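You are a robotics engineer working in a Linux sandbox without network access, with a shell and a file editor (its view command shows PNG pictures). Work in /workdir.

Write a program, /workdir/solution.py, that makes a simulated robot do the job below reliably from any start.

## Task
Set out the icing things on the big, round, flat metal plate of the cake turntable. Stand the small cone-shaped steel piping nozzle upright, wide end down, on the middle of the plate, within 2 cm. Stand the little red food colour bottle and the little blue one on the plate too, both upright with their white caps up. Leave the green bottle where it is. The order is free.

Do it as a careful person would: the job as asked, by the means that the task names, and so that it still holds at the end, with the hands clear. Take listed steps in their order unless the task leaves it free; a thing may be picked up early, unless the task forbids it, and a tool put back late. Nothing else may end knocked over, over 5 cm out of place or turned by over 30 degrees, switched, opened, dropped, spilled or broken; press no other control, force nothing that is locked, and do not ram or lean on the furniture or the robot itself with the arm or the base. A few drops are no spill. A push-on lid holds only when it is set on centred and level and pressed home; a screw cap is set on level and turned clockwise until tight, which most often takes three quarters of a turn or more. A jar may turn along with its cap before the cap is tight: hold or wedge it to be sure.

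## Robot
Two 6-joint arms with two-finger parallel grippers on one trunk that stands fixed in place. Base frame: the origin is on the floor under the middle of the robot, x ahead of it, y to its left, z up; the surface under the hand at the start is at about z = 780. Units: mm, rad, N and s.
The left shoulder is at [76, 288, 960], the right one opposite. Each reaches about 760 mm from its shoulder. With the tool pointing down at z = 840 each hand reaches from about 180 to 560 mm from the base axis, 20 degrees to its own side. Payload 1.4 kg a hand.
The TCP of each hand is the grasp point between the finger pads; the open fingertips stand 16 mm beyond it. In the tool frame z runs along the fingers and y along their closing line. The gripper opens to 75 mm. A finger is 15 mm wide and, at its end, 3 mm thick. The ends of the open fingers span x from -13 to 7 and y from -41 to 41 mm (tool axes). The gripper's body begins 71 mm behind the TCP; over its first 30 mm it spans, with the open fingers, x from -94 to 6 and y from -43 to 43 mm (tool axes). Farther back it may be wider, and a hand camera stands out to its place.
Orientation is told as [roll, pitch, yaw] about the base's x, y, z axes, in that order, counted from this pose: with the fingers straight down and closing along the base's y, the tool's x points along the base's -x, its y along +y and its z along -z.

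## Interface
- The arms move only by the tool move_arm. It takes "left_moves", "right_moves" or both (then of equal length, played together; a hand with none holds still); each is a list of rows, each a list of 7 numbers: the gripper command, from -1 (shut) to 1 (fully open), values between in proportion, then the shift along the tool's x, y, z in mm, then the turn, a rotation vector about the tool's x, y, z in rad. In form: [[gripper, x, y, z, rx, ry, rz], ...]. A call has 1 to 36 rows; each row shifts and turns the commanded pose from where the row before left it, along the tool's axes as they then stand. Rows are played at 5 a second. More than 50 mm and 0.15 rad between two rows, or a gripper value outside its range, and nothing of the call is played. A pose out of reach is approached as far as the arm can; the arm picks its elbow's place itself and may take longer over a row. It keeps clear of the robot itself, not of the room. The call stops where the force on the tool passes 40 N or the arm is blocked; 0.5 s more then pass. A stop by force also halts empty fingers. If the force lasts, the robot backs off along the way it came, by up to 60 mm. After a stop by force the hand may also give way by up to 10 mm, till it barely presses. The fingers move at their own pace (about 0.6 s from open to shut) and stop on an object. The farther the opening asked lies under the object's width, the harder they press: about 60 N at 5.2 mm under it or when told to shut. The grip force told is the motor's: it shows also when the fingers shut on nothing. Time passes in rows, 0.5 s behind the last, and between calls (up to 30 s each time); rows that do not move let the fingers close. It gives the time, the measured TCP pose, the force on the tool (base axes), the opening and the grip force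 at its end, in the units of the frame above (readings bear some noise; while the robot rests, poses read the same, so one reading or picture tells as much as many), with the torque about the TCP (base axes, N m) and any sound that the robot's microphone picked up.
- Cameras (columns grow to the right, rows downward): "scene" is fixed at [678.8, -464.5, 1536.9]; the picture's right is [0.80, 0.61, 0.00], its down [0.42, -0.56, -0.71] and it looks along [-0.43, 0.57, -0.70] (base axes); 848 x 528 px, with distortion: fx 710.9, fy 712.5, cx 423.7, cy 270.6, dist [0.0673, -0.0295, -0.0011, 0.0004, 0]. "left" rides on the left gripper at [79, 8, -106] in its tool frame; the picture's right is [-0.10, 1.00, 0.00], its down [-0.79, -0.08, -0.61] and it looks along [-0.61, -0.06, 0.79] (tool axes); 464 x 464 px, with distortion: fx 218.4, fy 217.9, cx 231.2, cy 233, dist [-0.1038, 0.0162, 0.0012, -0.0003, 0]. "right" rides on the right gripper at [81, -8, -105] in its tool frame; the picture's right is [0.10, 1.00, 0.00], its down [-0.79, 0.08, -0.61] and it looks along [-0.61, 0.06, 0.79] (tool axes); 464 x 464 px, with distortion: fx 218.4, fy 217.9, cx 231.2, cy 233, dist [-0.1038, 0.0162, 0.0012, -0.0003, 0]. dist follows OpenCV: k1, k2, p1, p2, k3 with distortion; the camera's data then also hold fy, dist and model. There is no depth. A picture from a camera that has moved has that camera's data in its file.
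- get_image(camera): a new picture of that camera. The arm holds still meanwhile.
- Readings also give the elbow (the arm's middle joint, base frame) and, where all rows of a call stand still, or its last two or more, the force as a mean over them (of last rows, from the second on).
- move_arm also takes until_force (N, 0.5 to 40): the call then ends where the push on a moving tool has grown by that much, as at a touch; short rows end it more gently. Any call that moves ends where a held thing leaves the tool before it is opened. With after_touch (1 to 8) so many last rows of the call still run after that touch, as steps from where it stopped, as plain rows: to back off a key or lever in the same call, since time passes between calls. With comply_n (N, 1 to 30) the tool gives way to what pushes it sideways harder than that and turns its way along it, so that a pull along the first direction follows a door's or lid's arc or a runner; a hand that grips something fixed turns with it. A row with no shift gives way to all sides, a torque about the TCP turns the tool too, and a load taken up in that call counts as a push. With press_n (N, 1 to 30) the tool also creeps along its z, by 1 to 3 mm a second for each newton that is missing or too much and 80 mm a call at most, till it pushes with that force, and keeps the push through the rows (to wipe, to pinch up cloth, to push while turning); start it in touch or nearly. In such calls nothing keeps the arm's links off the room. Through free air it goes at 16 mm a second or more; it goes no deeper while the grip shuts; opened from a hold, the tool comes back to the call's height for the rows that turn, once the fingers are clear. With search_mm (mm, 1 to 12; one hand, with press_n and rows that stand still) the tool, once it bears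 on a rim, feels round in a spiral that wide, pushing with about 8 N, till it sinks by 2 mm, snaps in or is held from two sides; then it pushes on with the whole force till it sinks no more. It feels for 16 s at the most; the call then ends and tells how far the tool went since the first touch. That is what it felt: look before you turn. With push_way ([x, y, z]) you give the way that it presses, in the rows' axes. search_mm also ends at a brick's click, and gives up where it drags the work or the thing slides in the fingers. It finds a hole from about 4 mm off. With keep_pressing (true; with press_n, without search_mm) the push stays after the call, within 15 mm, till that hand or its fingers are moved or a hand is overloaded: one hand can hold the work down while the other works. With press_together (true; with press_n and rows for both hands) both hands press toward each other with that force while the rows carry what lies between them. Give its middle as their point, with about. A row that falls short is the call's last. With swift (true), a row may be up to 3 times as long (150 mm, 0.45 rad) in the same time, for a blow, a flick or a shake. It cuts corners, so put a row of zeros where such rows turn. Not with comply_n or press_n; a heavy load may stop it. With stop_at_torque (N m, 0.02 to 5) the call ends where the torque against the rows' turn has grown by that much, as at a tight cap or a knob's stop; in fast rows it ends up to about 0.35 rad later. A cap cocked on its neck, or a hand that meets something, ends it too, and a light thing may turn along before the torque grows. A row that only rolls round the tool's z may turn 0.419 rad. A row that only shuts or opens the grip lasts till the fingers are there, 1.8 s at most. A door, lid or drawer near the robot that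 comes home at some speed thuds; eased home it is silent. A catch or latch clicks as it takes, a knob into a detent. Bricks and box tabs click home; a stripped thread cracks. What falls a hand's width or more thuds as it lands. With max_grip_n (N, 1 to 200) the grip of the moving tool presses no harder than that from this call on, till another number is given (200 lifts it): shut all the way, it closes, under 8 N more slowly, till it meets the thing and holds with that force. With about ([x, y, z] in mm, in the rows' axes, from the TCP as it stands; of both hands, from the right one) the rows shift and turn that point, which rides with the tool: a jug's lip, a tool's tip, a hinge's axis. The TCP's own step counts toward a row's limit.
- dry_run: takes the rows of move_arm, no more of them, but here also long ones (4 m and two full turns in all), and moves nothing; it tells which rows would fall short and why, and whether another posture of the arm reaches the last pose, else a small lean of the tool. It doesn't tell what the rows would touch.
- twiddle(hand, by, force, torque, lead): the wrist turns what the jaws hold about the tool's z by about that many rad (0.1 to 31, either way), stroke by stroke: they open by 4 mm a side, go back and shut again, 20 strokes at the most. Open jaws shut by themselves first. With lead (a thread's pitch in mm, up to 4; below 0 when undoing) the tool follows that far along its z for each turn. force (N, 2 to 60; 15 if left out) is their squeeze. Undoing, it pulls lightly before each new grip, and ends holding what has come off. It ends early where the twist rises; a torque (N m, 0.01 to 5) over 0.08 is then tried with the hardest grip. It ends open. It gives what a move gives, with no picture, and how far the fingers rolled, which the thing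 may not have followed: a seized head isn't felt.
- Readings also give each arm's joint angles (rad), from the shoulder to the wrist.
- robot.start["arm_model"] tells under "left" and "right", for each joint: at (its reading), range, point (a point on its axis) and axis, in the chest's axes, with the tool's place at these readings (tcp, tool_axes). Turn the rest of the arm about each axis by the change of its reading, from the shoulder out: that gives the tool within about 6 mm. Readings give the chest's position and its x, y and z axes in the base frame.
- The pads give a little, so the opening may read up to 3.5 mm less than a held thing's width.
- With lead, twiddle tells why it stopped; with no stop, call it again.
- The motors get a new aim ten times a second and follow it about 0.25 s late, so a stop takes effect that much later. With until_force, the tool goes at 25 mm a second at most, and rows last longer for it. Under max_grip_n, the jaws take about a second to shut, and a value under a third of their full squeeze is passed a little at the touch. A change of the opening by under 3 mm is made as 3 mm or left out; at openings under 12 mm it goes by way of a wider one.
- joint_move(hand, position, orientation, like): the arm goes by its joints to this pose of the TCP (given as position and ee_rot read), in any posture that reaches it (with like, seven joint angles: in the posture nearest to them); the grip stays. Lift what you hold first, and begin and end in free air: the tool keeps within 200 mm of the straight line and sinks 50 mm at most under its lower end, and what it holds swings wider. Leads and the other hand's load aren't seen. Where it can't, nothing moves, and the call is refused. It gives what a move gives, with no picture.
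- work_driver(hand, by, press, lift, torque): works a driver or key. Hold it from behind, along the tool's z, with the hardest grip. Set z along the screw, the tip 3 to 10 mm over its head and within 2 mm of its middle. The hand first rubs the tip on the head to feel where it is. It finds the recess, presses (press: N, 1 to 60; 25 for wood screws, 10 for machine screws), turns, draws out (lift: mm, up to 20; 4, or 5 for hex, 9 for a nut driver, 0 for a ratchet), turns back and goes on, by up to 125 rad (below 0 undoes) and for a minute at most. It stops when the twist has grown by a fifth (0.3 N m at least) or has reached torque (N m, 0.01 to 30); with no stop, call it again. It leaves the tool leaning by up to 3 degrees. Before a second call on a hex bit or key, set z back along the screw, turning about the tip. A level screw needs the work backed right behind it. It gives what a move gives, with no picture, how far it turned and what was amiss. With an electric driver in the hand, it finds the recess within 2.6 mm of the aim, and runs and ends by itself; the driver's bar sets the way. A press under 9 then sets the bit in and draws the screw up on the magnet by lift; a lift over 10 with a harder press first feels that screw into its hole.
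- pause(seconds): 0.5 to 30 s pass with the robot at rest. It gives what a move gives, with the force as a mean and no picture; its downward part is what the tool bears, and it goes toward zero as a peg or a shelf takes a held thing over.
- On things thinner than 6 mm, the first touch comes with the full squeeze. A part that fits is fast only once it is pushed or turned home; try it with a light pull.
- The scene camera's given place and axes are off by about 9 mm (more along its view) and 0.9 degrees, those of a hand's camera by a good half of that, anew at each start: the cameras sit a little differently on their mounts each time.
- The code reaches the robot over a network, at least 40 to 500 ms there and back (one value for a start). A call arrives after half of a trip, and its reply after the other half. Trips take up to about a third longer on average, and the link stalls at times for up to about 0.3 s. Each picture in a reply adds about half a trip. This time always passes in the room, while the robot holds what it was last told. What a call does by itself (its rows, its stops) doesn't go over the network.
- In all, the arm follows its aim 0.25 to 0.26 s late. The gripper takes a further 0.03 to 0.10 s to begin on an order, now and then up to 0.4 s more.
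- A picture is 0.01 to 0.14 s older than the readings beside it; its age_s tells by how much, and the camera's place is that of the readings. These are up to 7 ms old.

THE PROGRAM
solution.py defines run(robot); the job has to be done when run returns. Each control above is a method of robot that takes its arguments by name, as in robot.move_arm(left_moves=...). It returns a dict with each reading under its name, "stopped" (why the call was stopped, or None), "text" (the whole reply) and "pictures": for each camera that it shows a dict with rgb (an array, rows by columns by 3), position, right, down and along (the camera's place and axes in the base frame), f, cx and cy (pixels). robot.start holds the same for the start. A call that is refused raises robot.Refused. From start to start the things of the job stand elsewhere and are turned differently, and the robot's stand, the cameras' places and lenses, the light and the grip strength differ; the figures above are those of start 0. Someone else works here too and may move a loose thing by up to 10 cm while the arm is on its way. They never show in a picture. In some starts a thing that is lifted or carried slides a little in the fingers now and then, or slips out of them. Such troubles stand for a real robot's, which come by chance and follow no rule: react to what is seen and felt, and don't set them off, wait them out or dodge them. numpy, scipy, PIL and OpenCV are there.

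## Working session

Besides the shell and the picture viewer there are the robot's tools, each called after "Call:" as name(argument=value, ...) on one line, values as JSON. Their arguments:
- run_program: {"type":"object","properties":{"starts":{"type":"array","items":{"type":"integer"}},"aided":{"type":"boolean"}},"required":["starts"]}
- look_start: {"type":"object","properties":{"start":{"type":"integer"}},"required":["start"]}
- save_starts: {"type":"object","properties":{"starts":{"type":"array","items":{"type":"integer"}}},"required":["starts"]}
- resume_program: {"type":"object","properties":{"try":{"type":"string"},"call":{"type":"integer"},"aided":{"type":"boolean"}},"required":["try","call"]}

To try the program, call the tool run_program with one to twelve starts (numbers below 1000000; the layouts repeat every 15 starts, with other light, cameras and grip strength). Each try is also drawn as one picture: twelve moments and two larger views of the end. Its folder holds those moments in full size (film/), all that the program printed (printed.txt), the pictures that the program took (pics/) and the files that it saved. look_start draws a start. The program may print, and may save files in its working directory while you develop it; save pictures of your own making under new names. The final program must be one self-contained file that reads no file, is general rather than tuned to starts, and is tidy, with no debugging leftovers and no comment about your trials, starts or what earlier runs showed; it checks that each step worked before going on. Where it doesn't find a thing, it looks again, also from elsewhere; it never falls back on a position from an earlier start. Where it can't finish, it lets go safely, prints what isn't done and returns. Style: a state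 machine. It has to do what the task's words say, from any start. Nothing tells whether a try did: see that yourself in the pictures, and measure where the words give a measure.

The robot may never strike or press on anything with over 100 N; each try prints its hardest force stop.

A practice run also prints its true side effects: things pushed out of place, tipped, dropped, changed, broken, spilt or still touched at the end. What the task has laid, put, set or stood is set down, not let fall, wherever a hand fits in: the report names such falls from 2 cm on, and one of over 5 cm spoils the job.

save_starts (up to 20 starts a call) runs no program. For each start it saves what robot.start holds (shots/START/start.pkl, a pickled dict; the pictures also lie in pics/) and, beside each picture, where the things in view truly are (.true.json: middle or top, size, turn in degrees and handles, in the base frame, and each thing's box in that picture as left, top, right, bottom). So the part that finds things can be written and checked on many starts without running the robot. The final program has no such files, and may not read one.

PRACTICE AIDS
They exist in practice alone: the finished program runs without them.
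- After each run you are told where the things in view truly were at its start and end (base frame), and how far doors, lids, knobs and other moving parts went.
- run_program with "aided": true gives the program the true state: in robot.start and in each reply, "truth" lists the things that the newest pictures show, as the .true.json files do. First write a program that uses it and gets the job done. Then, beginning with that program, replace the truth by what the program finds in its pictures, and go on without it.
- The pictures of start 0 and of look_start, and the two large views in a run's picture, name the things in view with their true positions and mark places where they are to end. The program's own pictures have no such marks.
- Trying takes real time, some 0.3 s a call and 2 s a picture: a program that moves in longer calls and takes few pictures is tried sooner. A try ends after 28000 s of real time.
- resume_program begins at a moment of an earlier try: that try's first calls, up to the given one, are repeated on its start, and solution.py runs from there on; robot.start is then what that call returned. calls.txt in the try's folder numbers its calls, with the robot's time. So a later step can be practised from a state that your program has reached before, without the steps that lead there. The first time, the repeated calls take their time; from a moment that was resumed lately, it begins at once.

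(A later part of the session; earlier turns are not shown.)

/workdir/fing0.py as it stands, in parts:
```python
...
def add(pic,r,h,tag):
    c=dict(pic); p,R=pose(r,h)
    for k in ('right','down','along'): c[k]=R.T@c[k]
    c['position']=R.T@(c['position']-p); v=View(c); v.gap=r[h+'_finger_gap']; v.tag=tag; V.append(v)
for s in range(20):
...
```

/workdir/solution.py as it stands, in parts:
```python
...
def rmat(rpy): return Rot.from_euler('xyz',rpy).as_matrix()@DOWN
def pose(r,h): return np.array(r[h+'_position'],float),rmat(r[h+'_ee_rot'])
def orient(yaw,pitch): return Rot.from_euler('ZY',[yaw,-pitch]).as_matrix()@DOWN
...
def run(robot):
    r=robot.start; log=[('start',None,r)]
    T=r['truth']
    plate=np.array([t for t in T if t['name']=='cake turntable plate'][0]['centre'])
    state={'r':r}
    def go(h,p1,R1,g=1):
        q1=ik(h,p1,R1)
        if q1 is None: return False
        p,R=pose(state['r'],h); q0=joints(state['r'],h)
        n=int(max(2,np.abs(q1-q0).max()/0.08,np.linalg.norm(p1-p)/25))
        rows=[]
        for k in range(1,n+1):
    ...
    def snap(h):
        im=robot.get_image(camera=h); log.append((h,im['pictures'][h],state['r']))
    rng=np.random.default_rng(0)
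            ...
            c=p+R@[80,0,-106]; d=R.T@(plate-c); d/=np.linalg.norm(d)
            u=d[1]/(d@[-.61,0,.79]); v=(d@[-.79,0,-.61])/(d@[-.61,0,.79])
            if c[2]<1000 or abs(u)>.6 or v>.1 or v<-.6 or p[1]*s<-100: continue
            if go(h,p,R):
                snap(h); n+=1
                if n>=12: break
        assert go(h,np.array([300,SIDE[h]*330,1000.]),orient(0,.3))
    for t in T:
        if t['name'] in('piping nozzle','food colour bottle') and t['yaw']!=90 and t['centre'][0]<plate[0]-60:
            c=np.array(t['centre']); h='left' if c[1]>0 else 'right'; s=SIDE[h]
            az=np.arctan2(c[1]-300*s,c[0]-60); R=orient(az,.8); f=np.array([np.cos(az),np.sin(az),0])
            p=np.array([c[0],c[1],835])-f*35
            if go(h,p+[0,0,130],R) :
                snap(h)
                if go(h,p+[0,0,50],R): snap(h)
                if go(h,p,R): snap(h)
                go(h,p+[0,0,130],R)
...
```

```bash
mkdir -p /workdir/src; cd /workdir/src; cat > p1.py <<'E'
"""Stand the piping nozzle and the red and blue bottles on the cake turntable.

The program is a state machine (class Task) on top of four helpers:
  World    fits the known shapes to the pictures. One Kalman filter holds where the
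           things are, and how far the joints and cameras are off their readings.
  Room     tells how close a hand would come to anything.
  Planner  picks hand, grip and route, so that one grip serves to take and to set down.
  Arms     turns poses into rows of move_arm.
Units are mm and rad, in the base frame unless said otherwise.
"""
import itertools
import math
from dataclasses import dataclass

import cv2
import numpy as np
from scipy.spatial.transform import Rotation

# ---------------------------------------------------------------- geometry

UP = np.array([0.0, 0.0, 1.0])


def rot_x(angle):
    c, s = math.cos(angle), math.sin(angle)
    return np.array([[1, 0, 0], [0, c, -s], [0, s, c]])


def rot_y(angle):
    c, s = math.cos(angle), math.sin(angle)
    return np.array([[c, 0, s], [0, 1, 0], [-s, 0, c]])


def rot_z(angle):
    c, s = math.cos(angle), math.sin(angle)
    return np.array([[c, -s, 0], [s, c, 0], [0, 0, 1]])


def heading(angle):
    """The level unit vector at this angle from the base's x."""
    return np.array([math.cos(angle), math.sin(angle), 0.0])


def azimuth(vector):
    return math.atan2(vector[1], vector[0])


def length(vectors):
    return np.sqrt(np.sum(np.square(vectors), axis=-1))


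def dot(a, b):
    return np.sum(a * b, axis=-1)


def ring(count):
    """Level unit vectors, evenly spread round the circle."""
    angles = np.arange(count) * 2 * np.pi / count
    return np.stack([np.cos(angles), np.sin(angles), np.zeros(count)], axis=1)


def grid(*axes):
    return np.stack(np.meshgrid(*axes, indexing="ij"), axis=-1).reshape(-1, len(axes))


class Pose:
    """A place p and a turn R."""

    def __init__(self, p, R=np.eye(3)):
        self.p, self.R = np.asarray(p, float), R

    def __call__(self, points):
        return np.asarray(points) @ self.R.T + self.p

    def __matmul__(self, other):
        return Pose(self(other.p), self.R @ other.R)

    def inverse(self):
        return Pose(-self.p @ self.R, self.R.T)

    def shifted(self, shift):
        return Pose(self.p + shift, self.R)

    def backed_off(self, distance):
        """Drawn back along its own z."""
        return self.shifted(-distance * self.R[:, 2])

    def turn_to(self, other):
        return Rotation.from_matrix(self.R.T @ other.R).as_rotvec()

    def steps_to(self, other, shift, turn):
        """Poses on the straight way to the other, at most this far apart."""
        way, axis = other.p - self.p, self.turn_to(other)
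        count = max(1, math.ceil(length(way) / shift), math.ceil(length(axis) / turn))
        return [Pose(self.p + t * way, self.R @ Rotation.from_rotvec(t * axis).as_matrix())
                for t in np.arange(1, count + 1) / count]


# ---------------------------------------------------------------- the robot's build

SIDES = {"left": 1, "right": -1}
FINGERS_DOWN = np.diag([-1.0, 1.0, -1.0])
UPPER_ARM = 264.0
FOREARM = np.array([-60.0, 0.0, 245.0])
WRIST_LINK = 74.0
WRIST_TO_TCP = np.array([44.2, 0.0, 166.3])
LONGEST_REACH = 513.0
JOINT_LOW = np.array([-2.583, -1.536, 0.035, -1.536, 0.035, -2.059])
JOINT_HIGH = np.array([3.019, 2.059, 3.054, 1.536, 3.107, 2.059])
FULL_GAP = 75.0

# Points of a finger: tool x, distance outward from its pad, tool z.
FINGER_CORNERS = np.array([
    (6, 0, 16), (-8, 0, 16), (6, 3, 16), (-8, 3, 16), (-13, 0, 10), (6, 21, -47), (6, 0, -66),
    (6, 25, -66), (-92, 4, -55), (-92, 25, -55), (-92, 4, -66), (-92, 25, -66)], float)
FINGER_OUTLINE = np.array([
    (5.4, 21.2, -47), (5.4, 10.5, -22), (3.7, 6.7, -7.1), (4.7, 2.2, 14.9), (4.6, 0, 16.1),
    (-6.3, 0, 16.3), (-13.3, 0, 10.2), (-28.4, 0, -9.9), (-43.6, 0, -32.3)])


def arm_base(hand):
    return np.array([60.0, 300.0 * SIDES[hand], 960.0])


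def tool_axes(yaw, pitch):
    """Fingers leaning by pitch from straight down towards yaw, closing on a level line."""
    return rot_z(yaw) @ rot_y(-pitch) @ FINGERS_DOWN


def on_finger(points, side, gap):
    """Points of a finger, in tool axes."""
    return (points + (0, gap / 2, 0)) * (1, side, 1)


def arm_links(hand, q):
    """The elbow, the forearm's end, the wrist and the tool at these joint angles."""
    side = SIDES[hand]
    R = rot_z(-side * q[0])
    shoulder = arm_base(hand) + 20 * R[:, 0]
    R = R @ rot_y(q[1])
    elbow = shoulder + UPPER_ARM * R[:, 2]
    R = R @ rot_y(q[2])
    forearm_end = elbow + R @ FOREARM
    R = R @ rot_y(q[3])
    wrist = Pose(forearm_end + WRIST_LINK * R[:, 2], R)
    R = R @ rot_x(side * (math.pi / 2 - q[4])) @ rot_z(-side * q[5])
    return elbow, forearm_end, wrist, Pose(wrist.p + R @ WRIST_TO_TCP, R)


def tool_pose(hand, q):
    return arm_links(hand, q)[3]


def joint_angles(hand, pose):
    """The joint angles that give this tool pose, or None where it lies too far off."""
    side = SIDES[hand]
    wrist = pose.p - pose.R @ WRIST_TO_TCP - arm_base(hand)
    swing = azimuth(wrist)
    M = rot_z(-swing) @ pose.R
    lean = math.atan2(M[0, 2], M[2, 2]) % (2 * math.pi)
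    out = math.hypot(wrist[0], wrist[1]) - 20 - WRIST_LINK * math.sin(lean)
    up = wrist[2] - WRIST_LINK * math.cos(lean)
    reach, forearm = math.hypot(out, up), math.hypot(*FOREARM)
    if not 100 < reach < LONGEST_REACH:
        return None
    bend = math.acos((reach ** 2 - UPPER_ARM ** 2 - forearm ** 2) / (2 * UPPER_ARM * forearm))
    shoulder = math.atan2(out, up) - math.atan2(forearm * math.sin(bend),
                                                UPPER_ARM + forearm * math.cos(bend))
    elbow = bend + math.atan2(-FOREARM[0], FOREARM[2])
    return np.array([-side * swing, shoulder, elbow, lean - shoulder - elbow,
                     math.pi / 2 + side * math.asin(np.clip(M[1, 2], -1, 1)),
                     -side * math.atan2(M[1, 0], M[1, 1])])


def read_pose(reading, hand):
    turn = Rotation.from_euler("xyz", reading[hand + "_ee_rot"]).as_matrix()
    return Pose(reading[hand + "_position"], turn @ FINGERS_DOWN)


def read_joints(reading, hand):
    """The six joints that move; the third of the seven readings is a dummy."""
    return np.delete(np.array(reading[hand + "_joint angles"], float), 2)


# ---------------------------------------------------------------- the things' shapes

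TABLE_Z = 780.0
PLATE_UNDERSIDE_Z = 862.0
PLATE_Z = 874.0
PLATE_RADIUS = 130.0
FOOT_RADIUS = 85.0


@dataclass(frozen=True)
class Shape:
    """A round thing. Profiles and balls are (radius, height over its base)."""
    profiles: tuple     # of its convex parts, from the base up
    balls: tuple        # that fill it, for clearance and for what it hides
    radius: float
    height: float
    droop: float        # slope of its axis when it lies on its side
    grips: tuple        # (height of the grip, width there, openings to come in with)


BOTTLE = Shape(
    profiles=(((12, 0), (12.5, 2), (12.5, 42), (7, 50)), ((7, 50), (6.4, 60), (3, 74))),
    balls=((13, 12), (13, 22), (13, 31), (13, 39), (8, 53), (7, 62), (5, 70)),
    radius=12.5, height=74.0, droop=0.0,
    grips=((28, 25, (56, 40)), (38, 25, (56, 40)), (61, 14, (44, 30))))
NOZZLE = Shape(
    profiles=(((11, 0), (11, 4), (3.6, 42.5)),),
    balls=((11, 9), (9, 19), (7, 29), (5, 38)),
    radius=11.0, height=43.0, droop=0.19,
    grips=((21, 19, (50, 36)), (28, 16, (46, 34))))


class Thing:
    """One of the small things. Its three numbers in the filter mean, by its posture:
    standing: x and y of its base;  lying: those and the azimuth of its axis;
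    held: tool x and z of its base and its turn about the tool's y."""

    def __init__(self, name, shape, colour, slot):
        self.name, self.shape, self.colour, self.slot = name, shape, colour, slot
        self.posture = None     # None while it isn't known where it is
        self.floor = TABLE_Z    # height of what it rests on
        self.hand = None        # that holds it


E
cat > p2.py <<'E'
# ---------------------------------------------------------------- pictures

def camera_pose(picture):
    axes = np.stack([picture["right"], picture["down"], picture["along"]], axis=1)
    return Pose(picture["position"], Rotation.from_matrix(axes).as_matrix())


class View:
    """A picture with its lens, its edge directions and its colours."""

    def __init__(self, name, picture, reading):
        self.name, self.read_camera = name, camera_pose(picture)
        self.hand = name if name in SIDES else None
        if self.hand:
            self.q, self.gap = read_joints(reading, name), reading[name + "_finger_gap"]
            self.from_read_tool = tool_pose(name, self.q).inverse() @ self.read_camera
        self.focal = np.array([picture["f"], picture.get("fy", picture["f"])])
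        self.centre = np.array([picture["cx"], picture["cy"]])
        self.dist = np.array(picture.get("dist", np.zeros(5)), float)

        self.rgb = cv2.GaussianBlur(np.asarray(picture["rgb"], np.float32), (0, 0), 0.7)
        self.size = np.array(self.rgb.shape[1::-1])
        self.free = np.ones(self.rgb.shape[:2], np.uint8)   # 0 where the hand hides the view
        self.light = np.log(self.rgb.mean(axis=2) + 10)

        log = np.log(self.rgb + 20)
        du, dv = cv2.Sobel(log, cv2.CV_32F, 1, 0) / 8, cv2.Sobel(log, cv2.CV_32F, 0, 1) / 8
        uu, vv, uv = (cv2.GaussianBlur(dot(a, b), (0, 0), 0.7)
                      for a, b in ((du, du), (dv, dv), (du, dv)))
        energy = uu + vv + 0.025 ** 2
        self.edge_cos, self.edge_sin = (uu - vv) / energy, 2 * uv / energy

        red, green, blue = np.moveaxis(np.log(self.rgb + 8), 2, 0)
        warm, cool = red - green, blue - green
        self.colours = {"red": (warm > 0.75) & (red > 3.9),
                        "blue": (warm < 0) & (cool > -0.25) & (cool - warm > 0.1),
                        "green": (warm < 0) & (cool < -0.4)}

    def project(self, points):
        """Pixels of points that are given in the camera's axes."""
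        flat = np.clip(points[..., :2] / np.maximum(points[..., 2:], 1e-3), -2, 2)
        x, y = flat[..., 0], flat[..., 1]
        k1, k2, p1, p2, k3 = self.dist
        r2 = x * x + y * y
        scale = 1 + r2 * (k1 + r2 * (k2 + r2 * k3))
        bent = np.stack([x * scale + 2 * p1 * x * y + p2 * (r2 + 2 * x * x),
                         y * scale + 2 * p2 * x * y + p1 * (r2 + 2 * y * y)], axis=-1)
        return bent * self.focal + self.centre

    def rays(self, pixels):
        """Directions of pixels in the camera's axes."""
        flat = ((np.asarray(pixels, float) - self.centre) / self.focal).reshape(-1, 1, 2)
        flat = cv2.undistortPoints(flat, np.eye(3), self.dist).reshape(-1, 2)
        return np.c_[flat, np.ones(len(flat))]

    def sample(self, image, pixels):
        index = np.clip(np.rint(pixels), 0, self.size - 1).astype(int)
        return image[index[..., 1], index[..., 0]]

    def shows(self, pixels):
        inside = np.all((pixels > 2) & (pixels < self.size - 3), axis=-1)
        return inside & (self.sample(self.free, pixels) > 0)

    def agreement(self, pixels, normals):
        """From 1 where the picture has an edge with this normal to -1 where one crosses it."""
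        nu, nv = normals[..., 0], normals[..., 1]
        return (self.sample(self.edge_cos, pixels) * (nu * nu - nv * nv)
                + self.sample(self.edge_sin, pixels) * 2 * nu * nv)

    def nearest_edges(self, pixels, normals, reach):
        """The best edge along each normal, and how far to trust it."""
        steps = np.arange(-reach - 1, reach + 1.1, 0.5)
        line = (pixels[:, None] + steps[:, None] * normals[:, None]).astype(np.float32)
        shades = cv2.remap(self.rgb, line[..., 0], line[..., 1], cv2.INTER_LINEAR,
                           borderMode=cv2.BORDER_REPLICATE)
        slope = length(shades[:, 2:] - shades[:, :-2])
        before, at, after, steps = slope[:, :-2], slope[:, 1:-1], slope[:, 2:], steps[2:-2]
        merit = (((at >= before) & (at >= after)) * np.sqrt(np.minimum(at, 30))
                 * np.exp(-0.5 * (steps / reach) ** 2))
        best = merit.argmax(axis=1)
        before, at, after, merit = (a[np.arange(len(best)), best]
                                    for a in (before, at, after, merit))
        offset = steps[best] + 0.25 * np.clip(
            (before - after) / (before - 2 * at + after - 1e-6), -1, 1)
        return pixels + offset[:, None] * normals, np.minimum(at / 8, 1) * (merit > 0)


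def silhouette(profile, eye, count):
    """Points and tangents round a convex round part, as seen from the eye, in its own axes."""
    points = np.concatenate([radius * ring(48) + height * UP for radius, height in profile])
    along = points.mean(axis=0) - eye
    across = np.linalg.svd(along[None])[2][1:]
    flat = (points - eye) @ across.T / np.maximum((points - eye) @ along / length(along), 1)[:, None]
    hull = cv2.convexHull(np.float32(1000 * flat), returnPoints=False)[:, 0]
    hull = np.append(hull, hull[0])
    way = np.r_[0, np.cumsum(length(np.diff(flat[hull], axis=0)))]

    def at(shares):
        return np.stack([np.interp(shares % 1 * way[-1], way, axis) for axis in points[hull].T], 1)

    shares = np.arange(count) / count
    return at(shares), at(shares + 0.005) - at(shares - 0.005)


def thing_outline(shape, eye):
    if len(shape.profiles) == 1:
        return silhouette(shape.profiles[0], eye, 36)
    body, cap = shape.profiles
    (low, low_way), (high, high_way) = silhouette(body, eye, 34), silhouette(cap, eye, 16)
    neck = cap[0][1]
    keep = np.r_[low[:, 2] < neck - 2, high[:, 2] > neck + 2]
    return np.r_[low, high][keep], np.r_[low_way, high_way][keep]


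def turntable_outline(eye):
    """The plate's two rims and the near side of the foot, from the axis at z = 0."""
    out = ring(72)
    tangents = np.cross(UP, out)
    near = out @ eye > PLATE_RADIUS + 20
    circles = [(PLATE_RADIUS, PLATE_Z, near | (eye[2] > PLATE_Z + 15)),
               (PLATE_RADIUS, PLATE_UNDERSIDE_Z, near & (np.arange(72) % 2 == 0)),
               (FOOT_RADIUS, TABLE_Z, near & (np.arange(72) % 2 == 0))]
    return (np.concatenate([radius * out[keep] + z * UP for radius, z, keep in circles]),
            np.concatenate([tangents[keep] for _, _, keep in circles]))


def fingers_outline(gap):
    points, tangents = [], []
    for side in (1, -1):
        corners = on_finger(FINGER_OUTLINE, side, gap)
        for start, end in zip(corners, corners[1:]):
            count = math.ceil(length(end - start) / 6)
            points += [start + (k + 0.5) / count * (end - start) for k in range(count)]
            tangents += [end - start] * count
    return np.array(points), np.array(tangents)


# ---------------------------------------------------------------- what is where

TURNTABLE, FINGERS = "turntable", "fingers"
JOINT_SLOTS = {"left": slice(0, 6), "right": slice(6, 12)}
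CAMERA_SLOTS = {"left": slice(12, 18), "right": slice(18, 24), "scene": slice(24, 30)}
PLATE_SLOT = slice(30, 32)
JOINT_ERRORS = (0.012, 0.012, 0.012, 0.03, 0.03, 0.05)
HAND_CAMERA_ERRORS = (3.2, 3.2, 6, 0.007, 0.007, 0.007)
SCENE_CAMERA_ERRORS = (6, 6, 11, 0.011, 0.011, 0.011)
WORK_AREA = (np.array([200.0, -520.0]), np.array([900.0, 520.0]))


@dataclass
class Fit:
    """An outline laid on a picture, and the filter's state if it is accepted."""
    score: float
    x: np.ndarray
    P: np.ndarray


@dataclass
class Outline:
    """The points of an item's outline that a view shows, in the item's own axes."""
    points: np.ndarray
    pixels: np.ndarray
    normals: np.ndarray
    share: float        # of the whole outline


class World:
    """Keeps track of the things, and of the errors of the joints and the cameras."""

    def __init__(self, start):
        self.nozzle = Thing("piping nozzle", NOZZLE, None, slice(32, 35))
        self.red = Thing("red bottle", BOTTLE, "red", slice(35, 38))
        self.blue = Thing("blue bottle", BOTTLE, "blue", slice(38, 41))
        self.green = Thing("green bottle", BOTTLE, "green", slice(41, 44))
        self.things = [self.red, self.blue, self.green, self.nozzle]
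        self.plate_known = False
        self.x = np.zeros(44)
        self.P = np.diag(np.square(np.r_[JOINT_ERRORS * 2, HAND_CAMERA_ERRORS * 2,
                                         SCENE_CAMERA_ERRORS, np.ones(14)]))
        self.mounts = {hand: read_pose(start, hand).inverse() @ camera_pose(start["pictures"][hand])
                       for hand in SIDES}
        self.last_q = {hand: read_joints(start, hand) for hand in SIDES}
        self.finger_fits = dict.fromkeys(SIDES, 0)

    # ---- poses

    @property
    def plate(self):
        """The middle of the plate's top."""
        return np.r_[self.x[PLATE_SLOT], PLATE_Z]

    def joint_errors(self, hand):
        return self.x[JOINT_SLOTS[hand]]

    def pose_of(self, thing, x=None):
        """The pose of a thing's base; in tool axes while it is held."""
        a, b, angle = (self.x if x is None else x)[thing.slot]
        if thing.posture == "held":
            return Pose((a, 0, b), rot_y(angle))
        if thing.posture == "lying":
            return Pose((a, b, thing.floor + thing.shape.radius),
                        rot_z(angle) @ rot_y(math.pi / 2 + thing.shape.droop))
        return Pose((a, b, thing.floor))

    def balls_of(self, thing):
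        radii, heights = np.array(thing.shape.balls, float).T
        return self.pose_of(thing)(heights[:, None] * UP), radii

    def resting(self):
        return [thing for thing in self.things if thing.posture in ("standing", "lying")]

    def camera(self, view, x):
        """Where the camera of a view truly was, and its tool, if it rides on one."""
        error = x[CAMERA_SLOTS[view.name]]
        error = Pose(error[:3], rot_x(error[3]) @ rot_y(error[4]) @ rot_z(error[5]))
        if not view.hand:
            return view.read_camera @ error, None
        seat = tool_pose(view.hand, view.q + x[JOINT_SLOTS[view.hand]]) @ view.from_read_tool
        return seat @ error, seat @ self.mounts[view.hand].inverse()

    def _frames(self, view, item, x):
        """The poses of an item and of the camera that sees it."""
        camera, tool = self.camera(view, x)
        if item is FINGERS:
            return tool, camera
        if item is TURNTABLE:
            return Pose(np.r_[x[PLATE_SLOT], 0]), camera
        pose = self.pose_of(item, x)
        return (tool @ pose if item.posture == "held" else pose), camera

    def _pixels(self, view, item, points, x):
        pose, camera = self._frames(view, item, x)
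        return view.project((camera.inverse() @ pose)(points))

    # ---- the filter

    def _with(self, slot, values, spread):
        """The filter's state with the numbers of one slot set afresh."""
        x, P = self.x.copy(), self.P.copy()
        x[slot], P[slot, :], P[:, slot] = values, 0, 0
        P[slot, slot] = np.diag(np.square(spread))
        return x, P

    def put(self, thing, pose, floor):
        """Note that a thing was stood down at this pose."""
        thing.posture, thing.floor, thing.hand = "standing", floor, None
        self.x, self.P = self._with(thing.slot, (pose.p[0], pose.p[1], 0), (4, 4, 1))

    def hold(self, thing, hand, tool):
        """Note that the hand has shut on a thing, with its tool at this pose."""
        held = tool.inverse() @ self.pose_of(thing)
        thing.posture, thing.hand = "held", hand
        angle = math.atan2(held.R[0, 2], held.R[2, 2])
        self.x, self.P = self._with(thing.slot, (held.p[0], held.p[2], angle), (2, 2, 0.04))

    def _accept(self, fit):
        self.x, self.P = fit.x, fit.P

    def _hidden(self, item, points, eye):
        """Which points the plate or another thing hides from the eye."""
        sight = eye - points
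        hidden = np.zeros(len(points), bool)
        if self.plate_known or item is TURNTABLE:
            for z in (PLATE_UNDERSIDE_Z, PLATE_Z):
                share = (z - points[:, 2]) / (sight[:, 2] + 1e-9)
                over = length((points + share[:, None] * sight)[:, :2] - self.x[PLATE_SLOT])
                hidden |= (share > 0.02) & (share < 1) & (over < PLATE_RADIUS + 2)
        for other in self.resting():
            if other is not item:
                centres, radii = self.balls_of(other)
                offsets = centres[:, None] - points
                share = dot(offsets, sight) / dot(sight, sight)
                missed = length(offsets - share[..., None] * sight)
                hidden |= np.any((share > 0) & (share < 1) & (missed < radii[:, None]), axis=0)
        return hidden

    def _outline(self, view, item, x):
        pose, camera = self._frames(view, item, x)
        eye = pose.inverse()(camera.p)
        if item is FINGERS:
            points, tangents = fingers_outline(view.gap)
        elif item is TURNTABLE:
            points, tangents = turntable_outline(eye)
        else:
            points, tangents = thing_outline(item.shape, eye)
        into_camera = camera.inverse() @ pose
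        pixels = view.project(into_camera(points))
        way = view.project(into_camera(points + 0.01 * tangents)) - pixels
        normals = way[:, ::-1] * (1, -1) / (length(way)[:, None] + 1e-12)
        keep = np.ones(len(points), bool)
        if item is not FINGERS:
            keep = view.shows(pixels) & (into_camera(points)[:, 2] > 40)
            if item is TURNTABLE or item.posture != "held":
                keep &= ~self._hidden(item, pose(points), camera.p)
        return Outline(points[keep], pixels[keep], normals[keep], keep.mean() if len(keep) else 0)

    def _slopes(self, view, item, points, x):
        """How the pixels of the points move with each number of the filter."""
        slots = [CAMERA_SLOTS[view.name]] + ([JOINT_SLOTS[view.hand]] if view.hand else [])
        if item is not FINGERS:
            slots.append(PLATE_SLOT if item is TURNTABLE else item.slot)
        pixels = self._pixels(view, item, points, x)
        slopes = np.zeros((len(points), 2, len(x)))
        for index in np.r_[tuple(slots)]:
            nudged = x.copy()
            nudged[index] += 1e-4
            slopes[..., index] = (self._pixels(view, item, points, nudged) - pixels) / 1e-4
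        return slopes

    def _search(self, view, item, x, P):
        """The state, among the likely ones, that lays the item's outline best on edges."""
        outline = self._outline(view, item, x)
        if len(outline.points) < 8:
            return x
        slopes = self._slopes(view, item, outline.points, x)
        root = np.linalg.cholesky(P + 1e-12 * np.eye(len(x)))
        across = np.einsum("nc,nci->ni", outline.normals, slopes) @ root
        _, sizes, modes = np.linalg.svd(across, full_matrices=False)
        sizes = sizes[:4] / math.sqrt(len(across))
        counts = np.minimum(np.round(3 * sizes / 0.9), (16, 16, 5, 2)).astype(int)
        sigmas = grid(*(np.linspace(-3, 3, 2 * n + 1) * (n > 0) for n in counts))
        sigmas = sigmas[length(sigmas) < 3.6]
        changes = sigmas @ (root @ modes[:4].T).T
        pixels = outline.pixels + (changes @ slopes.reshape(-1, len(x)).T).reshape(len(changes), -1, 2)
        scores = (view.agreement(pixels, outline.normals)
                  * (item is FINGERS or view.shows(pixels))).mean(axis=1)
        return x + changes[np.argmax(scores - 0.005 * dot(sigmas, sigmas))]

    def _fit(self, view, item, prior, P):
        """Lay the item's outline on the picture: an iterated update of the filter."""
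        x = self._search(view, item, prior, P)
        for reach in (4, 3, 2, 2):
            outline = self._outline(view, item, x)
            if len(outline.points) < 10:
                return Fit(0, prior, P)
            edges, trust = view.nearest_edges(outline.pixels, outline.normals, reach)
            misses = dot(edges - outline.pixels, outline.normals)
            H = np.einsum("nc,nci->ni", outline.normals, self._slopes(view, item, outline.points, x))
            weights = trust / (1 + (2.5 * misses / reach) ** 2) / (0.5 ** 2 * max(1, len(H) / 20))
            gain = P @ H.T @ np.linalg.inv(H @ P @ H.T + np.diag(1 / (weights + 1e-6)))
            x = prior + gain @ (misses + H @ (x - prior))
        after = P - gain @ H @ P
        return Fit(self._score(view, item, x), x, (after + after.T) / 2)

    def _score(self, view, item, x):
        """How well the picture bears out that the item is where the state has it, up to 1."""
        outline = self._outline(view, item, x)
        if len(outline.points) < 10:
            return 0
        score = view.agreement(outline.pixels, outline.normals).mean()
        if item is FINGERS or item is TURNTABLE:
            return score
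        return score * self._likeness(view, item, x)

    def _likeness(self, view, thing, x):
        """Whether a bottle's body has its colour, or the nozzle has no bottle's colour."""
        pose, camera = self._frames(view, thing, x)
        heights = (4, 8, 33, 36, 39, 42) if thing.colour else (6, 12, 18, 24)
        eye = pose.inverse()(camera.p)
        skin = 0.8 * thing.shape.radius * heading(azimuth(eye)) if thing.colour else 0
        points = np.array(heights)[:, None] * UP + skin
        pixels = self._pixels(view, thing, points, x)
        pixels = pixels[view.shows(pixels) & ~self._hidden(thing, pose(points), camera.p)]
        if not len(pixels):
            return 0
        if thing.colour:
            return min(1, 1.6 * view.sample(view.colours[thing.colour], pixels).mean())
        return 1 - max(view.sample(mask, pixels).mean() for mask in view.colours.values())

    # ---- finding

    def _mask_hand(self, view):
        parts = [on_finger(FINGER_CORNERS, side, view.gap) for side in (1, -1)]
        parts += [grid((-94, 7), (-46, 46), (-101, -57)), grid((-74, -14), (-30, 30), (-150, -100))]
        for part in parts:
            corners = np.int32(np.rint(self._pixels(view, FINGERS, part, self.x)))
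            cv2.fillConvexPoly(view.free, cv2.convexHull(corners), 0)
        view.free = cv2.erode(view.free, np.ones((5, 5), np.uint8))

    def _find_plate(self, view):
        camera, _ = self.camera(view, self.x)
        spots = grid(*(np.arange(low + 100, high - 100, 4) for low, high in zip(*WORK_AREA)), (PLATE_Z,))
        rim = spots[:, None] + PLATE_RADIUS * ring(40)
        pixels = view.project(camera.inverse()(rim))
        way = np.roll(pixels, 1, axis=1) - np.roll(pixels, -1, axis=1)
        normals = way[..., ::-1] * (1, -1) / (length(way)[..., None] + 1e-9)
        scores = (view.agreement(pixels, normals) * view.shows(pixels)).mean(axis=1)
        fits = []
        for _ in range(3):
            spot = spots[scores.argmax()]
            scores[length(spots - spot) < 40] = -1
            fit = self._fit(view, TURNTABLE, *self._with(PLATE_SLOT, spot[:2], (20, 20)))
            if self._outline(view, TURNTABLE, fit.x).share > 0.4:
                fits.append(fit)
        return max(fits, key=lambda fit: fit.score, default=Fit(0, self.x, self.P))

    def _blobs(self, view, thing):
        """Pixels that may show a bottle's body or the nozzle's hole, the likeliest first."""
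        if thing.colour:
            mask = cv2.morphologyEx(np.uint8(view.colours[thing.colour]) * view.free,
                                    cv2.MORPH_CLOSE, np.ones((3, 3), np.uint8))
            _, _, stats, middles = cv2.connectedComponentsWithStats(mask)
            areas = stats[1:, cv2.CC_STAT_AREA]
            return middles[1:][np.argsort(-areas)][:np.sum(areas > 15)]
        dark = cv2.morphologyEx(view.light, cv2.MORPH_BLACKHAT,
                                cv2.getStructuringElement(cv2.MORPH_ELLIPSE, (11, 11)))
        dark = cv2.GaussianBlur(dark, (0, 0), 1) * view.free
        rows, columns = np.nonzero((dark == cv2.dilate(dark, np.ones((7, 7)))) & (dark > 0.15))
        return np.c_[columns, rows][np.argsort(-dark[rows, columns])]

    def _may_rest_at(self, spot, floor):
        radius = length(spot[:2] - self.x[PLATE_SLOT])
        if floor == PLATE_Z:
            return radius < PLATE_RADIUS
        return (FOOT_RADIUS < radius < 480 and np.all(spot[:2] > WORK_AREA[0])
                and np.all(spot[:2] < WORK_AREA[1]))

    def _find_standing(self, view, thing, floor):
        thing.posture, thing.floor = "standing", floor
        camera, _ = self.camera(view, self.x)
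        blobs = self._blobs(view, thing)
        rays = view.rays(blobs) @ camera.R.T if len(blobs) else np.empty((0, 3))
        rays = rays[rays[:, 2] < -0.05]
        z = floor + (28 if thing.colour else thing.shape.height)
        spots = camera.p + rays * (z - camera.p[2]) / rays[:, 2:]
        spots = [spot for spot in spots if z < camera.p[2] and self._may_rest_at(spot, floor)]
        spread = (10, 10, 1) if thing.colour else (3, 3, 1)
        return [self._fit(view, thing, *self._with(thing.slot, (*spot[:2], 0), spread))
                for spot in spots[:25]]
E
cd ..; cat > build.sh <<'E'
#!/bin/bash
cd /workdir
cat src/p1.py src/p2.py src/p3.py src/p4.py > prog.py 2>/dev/null
cp prog.py solution.py
if [ -n "$1" ]; then cat src/$1 >> solution.py; fi
E
chmod +x build.sh; touch src/p3.py src/p4.py
cat > src/collect.py <<'E'

def run(robot):
    import pickle
    r=robot.start; log=[('start',None,r)]
    plate=np.array([t for t in r['truth'] if t['name']=='cake turntable plate'][0]['centre']); plate[2]=0
    def go(targets):
        nonlocal r
        qs={h:(read_joints(r,h),joint_angles(h,t)) for h,t in targets.items()}
        n=int(max(max(3,np.abs(b-a).max()/.07) for a,b in qs.values())); moves={}
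        for h,(a,b) in qs.items():
            P=read_pose(r,h); rows=[]
            for k in range(1,n+1):
                Q=tool_pose(h,a+(b-a)*k/n); rows.append([1,*map(float,(Q.p-P.p)@P.R),*map(float,P.turn_to(Q))]); P=Q
            moves[h+'_moves']=rows
        r=robot.move_arm(**moves)
    def snap(c): log.append((c,robot.get_image(camera=c)['pictures'][c],r))
    go({h:read_pose(r,h).shifted([0,0,max(0,990-r[h+'_position'][2])]) if r[h+'_position'][2]<950 else read_pose(r,h) for h in SIDES})
    go({'left':Pose(plate+[-150,130,1000],tool_axes(-.6,.35)),'right':Pose(plate+[-130,-260,1000],tool_axes(.45,.35))})
    for c in ('left','right','scene'): snap(c)
    pickle.dump(log,open('log.pkl','wb'))
E
./build.sh collect.py
```

```text
(no output)
```

Call:
run_program(starts=[15,16,19,21,22,24,26,29], aided=true)

```text
start 15: the program ran to its end; ended at 7 s after 5 calls; force stops 0; side effects: none; picture: runs/004_start15/film.png
truly, at the start (base frame, mm): piping nozzle middle [332.0, 170.0, 801.0], turned -122.0 degrees; cake turntable plate top top [488.0, 100.0, 874.0], turned 90.0 degrees; food colour bottle middle [334.0, -56.0, 817.0], turned 160.0 degrees; food colour bottle middle [571.0, -23.0, 817.0], turned 172.0 degrees; oil dish middle [420.0, -460.0, 798.0], turned 90.0 degrees; cake turntable plate middle [488.0, 100.0, 868.0], turned to -0.0 degrees (shut 0.0, open 360.0); small baking tin middle [640.0, -460.0, 787.0], turned 90.0 degrees; cake turntable middle [488.0, 100.0, 820.0], turned -90.0 degrees; pastry brush middle [800.0, -300.0, 785.0], turned 90.0 degrees
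truly, at the end (base frame, mm): piping nozzle middle [332.0, 170.0, 801.0], turned -122.0 degrees; cake turntable plate top top [488.0, 100.0, 874.0], turned 90.0 degrees; food colour bottle middle [334.0, -56.0, 817.0], turned 160.0 degrees; food colour bottle middle [571.0, -23.0, 817.0], turned 172.0 degrees; cake turntable plate middle [488.0, 100.0, 868.0], turned to -0.0 degrees (shut 0.0, open 360.0); cake turntable middle [488.0, 100.0, 820.0], turned -90.0 degrees; food colour bottle middle [668.0, -140.0, 817.0], turned 90.0 degrees; oil dish middle [420.0, -460.0, 798.0], turned 90.0 degrees; dumpling wrapper press middle [545.0, 500.0, 808.0], turned -90.0 degrees; dumpling wrapper press lever middle [691.0, 500.0, 948.0], turned to 100.0 degrees (shut 0.0, open 100.0); lid middle [788.0, -50.0, 950.0], turned 90.0 degrees
truly, parts that move: cake turntable plate turns from 0 (shut) to 360 (open) degrees: -0 at the start, -0 to -0 on the way, -0 at the end; dumpling wrapper press lever turns from 0 (shut) to 100 (open) degrees: 100 at the start, 100 to 100 on the way, 100 at the end

start 16: the program ran to its end; ended at 5 s after 5 calls; force stops 0; side effects: none; picture: runs/004_start16/film.png
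truly, at the start (base frame, mm): piping nozzle middle [410.0, 34.0, 801.0], turned -93.0 degrees; cake turntable plate top top [520.0, -4.0, 874.0], turned 90.0 degrees; food colour bottle middle [428.0, -283.0, 817.0], turned -106.0 degrees; food colour bottle middle [640.0, -187.0, 817.0], turned -83.0 degrees; cake turntable plate middle [520.0, -4.0, 868.0], turned to -0.0 degrees (shut 0.0, open 360.0); dumpling wrapper press middle [545.0, 450.0, 808.0], turned -90.0 degrees; cake turntable middle [520.0, -4.0, 820.0], turned -90.0 degrees; oil dish middle [420.0, -510.0, 798.0], turned 90.0 degrees; dumpling wrapper press lever middle [691.0, 450.0, 948.0], turned to 100.0 degrees (shut 0.0, open 100.0)
truly, at the end (base frame, mm): piping nozzle middle [410.0, 34.0, 801.0], turned -93.0 degrees; cake turntable plate top top [520.0, -4.0, 874.0], turned 90.0 degrees; food colour bottle middle [428.0, -283.0, 817.0], turned -106.0 degrees; food colour bottle middle [640.0, -187.0, 817.0], turned -83.0 degrees; cake turntable plate middle [520.0, -4.0, 868.0], turned to -0.0 degrees (shut 0.0, open 360.0); cake turntable middle [520.0, -4.0, 820.0], turned -90.0 degrees; oil dish middle [420.0, -510.0, 798.0], turned 90.0 degrees; food colour bottle middle [700.0, -244.0, 817.0], turned 90.0 degrees; small baking tin middle [640.0, -510.0, 787.0], turned 90.0 degrees; dumpling wrapper press middle [545.0, 450.0, 808.0], turned -90.0 degrees
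truly, parts that move: cake turntable plate turns from 0 (shut) to 360 (open) degrees: -0 at the start, -0 to -0 on the way, -0 at the end; dumpling wrapper press lever turns from 0 (shut) to 100 (open) degrees: 100 at the start, 100 to 100 on the way, 100 at the end

start 19: the program ran to its end; ended at 6 s after 5 calls; force stops 0; side effects: none; picture: runs/004_start19/film.png
truly, at the start (base frame, mm): piping nozzle middle [333.0, 144.0, 801.0], turned -73.0 degrees; cake turntable plate top top [470.0, 232.0, 874.0], turned 90.0 degrees; food colour bottle middle [342.0, 216.0, 817.0], turned 110.0 degrees; food colour bottle middle [554.0, -6.0, 817.0], turned -51.0 degrees; oil dish middle [370.0, -410.0, 798.0], turned 90.0 degrees; small baking tin middle [590.0, -410.0, 787.0], turned 90.0 degrees; cake turntable plate middle [470.0, 232.0, 868.0], turned to -0.0 degrees (shut 0.0, open 360.0); cake turntable middle [470.0, 232.0, 820.0], turned -90.0 degrees; pastry brush middle [750.0, -250.0, 785.0], turned 90.0 degrees; food colour bottle middle [650.0, -8.0, 817.0], turned 90.0 degrees; dumpling wrapper press middle [495.0, 550.0, 808.0], turned -90.0 degrees
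truly, at the end (base frame, mm): piping nozzle middle [333.0, 144.0, 801.0], turned -73.0 degrees; cake turntable plate top top [470.0, 232.0, 874.0], turned 90.0 degrees; food colour bottle middle [342.0, 216.0, 817.0], turned 110.0 degrees; food colour bottle middle [554.0, -6.0, 817.0], turned -51.0 degrees; cake turntable plate middle [470.0, 232.0, 868.0], turned to -0.0 degrees (shut 0.0, open 360.0); cake turntable middle [470.0, 232.0, 820.0], turned -90.0 degrees; dumpling wrapper press middle [495.0, 550.0, 808.0], turned -90.0 degrees; food colour bottle middle [650.0, -8.0, 817.0], turned 90.0 degrees; dumpling wrapper press lever middle [641.0, 550.0, 948.0], turned to 100.0 degrees (shut 0.0, open 100.0); oil dish middle [370.0, -410.0, 798.0], turned 90.0 degrees; lid middle [770.0, 82.0, 950.0], turned 90.0 degrees
truly, parts that move: cake turntable plate turns from 0 (shut) to 360 (open) degrees: -0 at the start, -0 to -0 on the way, -0 at the end; dumpling wrapper press lever turns from 0 (shut) to 100 (open) degrees: 100 at the start, 100 to 100 on the way, 100 at the end

start 21: the program ran to its end; ended at 4 s after 5 calls; force stops 0; side effects: none; picture: runs/004_start21/film.png
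truly, at the start (base frame, mm): piping nozzle middle [353.0, 221.0, 801.0], turned 12.0 degrees; cake turntable plate top top [480.0, 150.0, 874.0], turned 90.0 degrees; food colour bottle middle [365.0, 39.0, 817.0], turned -63.0 degrees; food colour bottle middle [656.0, 80.0, 817.0], turned -2.0 degrees; oil dish middle [420.0, -410.0, 798.0], turned 90.0 degrees; cake turntable plate middle [480.0, 150.0, 868.0], turned to -0.0 degrees (shut 0.0, open 360.0); small baking tin middle [640.0, -410.0, 787.0], turned 90.0 degrees; cake turntable middle [480.0, 150.0, 820.0], turned -90.0 degrees; food colour bottle middle [660.0, -90.0, 817.0], turned 90.0 degrees; pastry brush middle [800.0, -250.0, 785.0], turned 90.0 degrees
truly, at the end (base frame, mm): piping nozzle middle [353.0, 221.0, 801.0], turned 12.0 degrees; cake turntable plate top top [480.0, 150.0, 874.0], turned 90.0 degrees; food colour bottle middle [365.0, 39.0, 817.0], turned -63.0 degrees; food colour bottle middle [656.0, 80.0, 817.0], turned -2.0 degrees; cake turntable plate middle [480.0, 150.0, 868.0], turned to -0.0 degrees (shut 0.0, open 360.0); cake turntable middle [480.0, 150.0, 820.0], turned -90.0 degrees; food colour bottle middle [660.0, -90.0, 817.0], turned 90.0 degrees; oil dish middle [420.0, -410.0, 798.0], turned 90.0 degrees; dumpling wrapper press middle [545.0, 550.0, 808.0], turned -90.0 degrees
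truly, parts that move: cake turntable plate turns from 0 (shut) to 360 (open) degrees: -0 at the start, -0 to -0 on the way, -0 at the end

start 22: the program ran to its end; ended at 4 s after 5 calls; force stops 0; side effects: none; picture: runs/004_start22/film.png
truly, at the start (base frame, mm): piping nozzle middle [375.0, 120.0, 801.0], turned 51.0 degrees; cake turntable plate top top [623.0, 100.0, 874.0], turned 90.0 degrees; food colour bottle middle [553.0, -43.0, 817.0], turned -110.0 degrees; food colour bottle middle [666.0, -76.0, 817.0], turned 76.0 degrees; oil dish middle [470.0, -460.0, 798.0], turned 90.0 degrees; dumpling wrapper press middle [595.0, 500.0, 808.0], turned -90.0 degrees; cake turntable plate middle [623.0, 100.0, 868.0], turned to -0.0 degrees (shut 0.0, open 360.0); cake turntable middle [623.0, 100.0, 820.0], turned -90.0 degrees; small baking tin middle [690.0, -460.0, 787.0], turned 90.0 degrees; dumpling wrapper press lever middle [741.0, 500.0, 948.0], turned to 100.0 degrees (shut 0.0, open 100.0); food colour bottle middle [803.0, -140.0, 817.0], turned 90.0 degrees
truly, at the end (base frame, mm): piping nozzle middle [375.0, 120.0, 801.0], turned 51.0 degrees; cake turntable plate top top [623.0, 100.0, 874.0], turned 90.0 degrees; food colour bottle middle [553.0, -43.0, 817.0], turned -110.0 degrees; food colour bottle middle [666.0, -76.0, 817.0], turned 76.0 degrees; cake turntable plate middle [623.0, 100.0, 868.0], turned to -0.0 degrees (shut 0.0, open 360.0); cake turntable middle [623.0, 100.0, 820.0], turned -90.0 degrees; dumpling wrapper press middle [595.0, 500.0, 808.0], turned -90.0 degrees; oil dish middle [470.0, -460.0, 798.0], turned 90.0 degrees; food colour bottle middle [803.0, -140.0,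 817.0], turned 90.0 degrees; dumpling wrapper press lever middle [741.0, 500.0, 948.0], turned to 100.0 degrees (shut 0.0, open 100.0); small baking tin middle [690.0, -460.0, 787.0], turned 90.0 degrees; pastry brush middle [850.0, -300.0, 785.0], turned 90.0 degrees
truly, parts that move: cake turntable plate turns from 0 (shut) to 360 (open) degrees: -0 at the start, -0 to -0 on the way, -0 at the end; dumpling wrapper press lever turns from 0 (shut) to 100 (open) degrees: 100 at the start, 100 to 100 on the way, 100 at the end

start 24: the program ran to its end; ended at 6 s after 5 calls; force stops 0; side effects: none; picture: runs/004_start24/film.png
truly, at the start (base frame, mm): piping nozzle middle [367.0, 219.0, 801.0], turned 114.0 degrees; cake turntable plate top top [488.0, 150.0, 874.0], turned 90.0 degrees; food colour bottle middle [357.0, -109.0, 817.0], turned -117.0 degrees; food colour bottle middle [453.0, -46.0, 817.0], turned -151.0 degrees; oil dish middle [420.0, -410.0, 798.0], turned 90.0 degrees; cake turntable plate middle [488.0, 150.0, 868.0], turned to -0.0 degrees (shut 0.0, open 360.0); small baking tin middle [640.0, -410.0, 787.0], turned 90.0 degrees; cake turntable middle [488.0, 150.0, 820.0], turned -90.0 degrees; food colour bottle middle [668.0, -90.0, 817.0], turned 90.0 degrees; pastry brush middle [800.0, -250.0, 785.0], turned 90.0 degrees
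truly, at the end (base frame, mm): piping nozzle middle [367.0, 219.0, 801.0], turned 114.0 degrees; cake turntable plate top top [488.0, 150.0, 874.0], turned 90.0 degrees; food colour bottle middle [357.0, -109.0, 817.0], turned -117.0 degrees; food colour bottle middle [453.0, -46.0, 817.0], turned -151.0 degrees; cake turntable plate middle [488.0, 150.0, 868.0], turned to -0.0 degrees (shut 0.0, open 360.0); cake turntable middle [488.0, 150.0, 820.0], turned -90.0 degrees; food colour bottle middle [668.0, -90.0, 817.0], turned 90.0 degrees; oil dish middle [420.0, -410.0, 798.0], turned 90.0 degrees; dumpling wrapper press middle [545.0, 550.0, 808.0], turned -90.0 degrees; lid middle [788.0, 0.0, 950.0], turned 90.0 degrees; dumpling wrapper press lever middle [691.0, 550.0, 948.0], turned to 100.0 degrees (shut 0.0, open 100.0)
truly, parts that move: cake turntable plate turns from 0 (shut) to 360 (open) degrees: -0 at the start, -0 to -0 on the way, -0 at the end; dumpling wrapper press lever turns from 0 (shut) to 100 (open) degrees: 100 at the start, 100 to 100 on the way, 100 at the end

start 26: the program ran to its end; ended at 6 s after 5 calls; force stops 0; side effects: none; picture: runs/004_start26/film.png
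truly, at the start (base frame, mm): piping nozzle middle [362.0, 39.0, 801.0], turned 23.0 degrees; cake turntable plate top top [570.0, 90.0, 874.0], turned 90.0 degrees; food colour bottle middle [416.0, -92.0, 817.0], turned -165.0 degrees; food colour bottle middle [757.0, -106.0, 817.0], turned -169.0 degrees; cake turntable plate middle [570.0, 90.0, 868.0], turned to -0.0 degrees (shut 0.0, open 360.0); cake turntable middle [570.0, 90.0, 820.0], turned -90.0 degrees; oil dish middle [470.0, -410.0, 798.0], turned 90.0 degrees
truly, at the end (base frame, mm): piping nozzle middle [362.0, 39.0, 801.0], turned 23.0 degrees; cake turntable plate top top [570.0, 90.0, 874.0], turned 90.0 degrees; food colour bottle middle [416.0, -92.0, 817.0], turned -165.0 degrees; food colour bottle middle [757.0, -106.0, 817.0], turned -169.0 degrees; cake turntable plate middle [570.0, 90.0, 868.0], turned to -0.0 degrees (shut 0.0, open 360.0); cake turntable middle [570.0, 90.0, 820.0], turned -90.0 degrees; oil dish middle [470.0, -410.0, 798.0], turned 90.0 degrees; food colour bottle middle [750.0, -150.0, 817.0], turned 90.0 degrees; small baking tin middle [690.0, -410.0, 787.0], turned 90.0 degrees; dumpling wrapper press middle [595.0, 550.0, 808.0], turned -90.0 degrees
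truly, parts that move: cake turntable plate turns from 0 (shut) to 360 (open) degrees: -0 at the start, -0 to -0 on the way, -0 at the end; table drawer seven slides from 0 (shut) to 270 (open) mm: 0 at the start, 0 to 0 on the way, 0 at the end; table drawer eight slides from 0 (shut) to 270 (open) mm: 0 at the start, 0 to 0 on the way, 0 at the end; table drawer nine slides from 0 (shut) to 270 (open) mm: 0 at the start, 0 to 0 on the way, 0 at the end

start 29: the program ran to its end; ended at 7 s after 5 calls; force stops 0; side effects: none; picture: runs/004_start29/film.png
truly, at the start (base frame, mm): piping nozzle middle [303.0, 110.0, 801.0], turned 61.0 degrees; cake turntable plate top top [438.0, 100.0, 874.0], turned 90.0 degrees; food colour bottle middle [287.0, 4.0, 817.0], turned 89.0 degrees; food colour bottle middle [537.0, -91.0, 817.0], turned 146.0 degrees; oil dish middle [370.0, -460.0, 798.0], turned 90.0 degrees; cake turntable plate middle [438.0, 100.0, 868.0], turned to -0.0 degrees (shut 0.0, open 360.0); small baking tin middle [590.0, -460.0, 787.0], turned 90.0 degrees; food colour bottle middle [618.0, -140.0, 817.0], turned 90.0 degrees; cake turntable middle [438.0, 100.0, 820.0], turned -90.0 degrees; pastry brush middle [750.0, -300.0, 785.0], turned 90.0 degrees; chocolate sauce bottle middle [738.0, -50.0, 859.0], turned 90.0 degrees; lid middle [738.0, -50.0, 950.0], turned 90.0 degrees
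truly, at the end (base frame, mm): piping nozzle middle [303.0, 110.0, 801.0], turned 61.0 degrees; cake turntable plate top top [438.0, 100.0, 874.0], turned 90.0 degrees; food colour bottle middle [287.0, 4.0, 817.0], turned 89.0 degrees; food colour bottle middle [537.0, -91.0, 817.0], turned 146.0 degrees; cake turntable plate middle [438.0, 100.0, 868.0], turned to -0.0 degrees (shut 0.0, open 360.0); cake turntable middle [438.0, 100.0, 820.0], turned -90.0 degrees; food colour bottle middle [618.0, -140.0, 817.0], turned 90.0 degrees; oil dish middle [370.0, -460.0, 798.0], turned 90.0 degrees; dumpling wrapper press middle [495.0, 500.0, 808.0], turned -90.0 degrees; lid middle [738.0, -50.0, 950.0], turned 90.0 degrees; dumpling wrapper press lever middle [641.0, 500.0, 948.0], turned to 100.0 degrees (shut 0.0, open 100.0)
truly, parts that move: cake turntable plate turns from 0 (shut) to 360 (open) degrees: -0 at the start, -0 to -0 on the way, -0 at the end; dumpling wrapper press lever turns from 0 (shut) to 100 (open) degrees: 100 at the start, 100 to 100 on the way, 100 at the end
```

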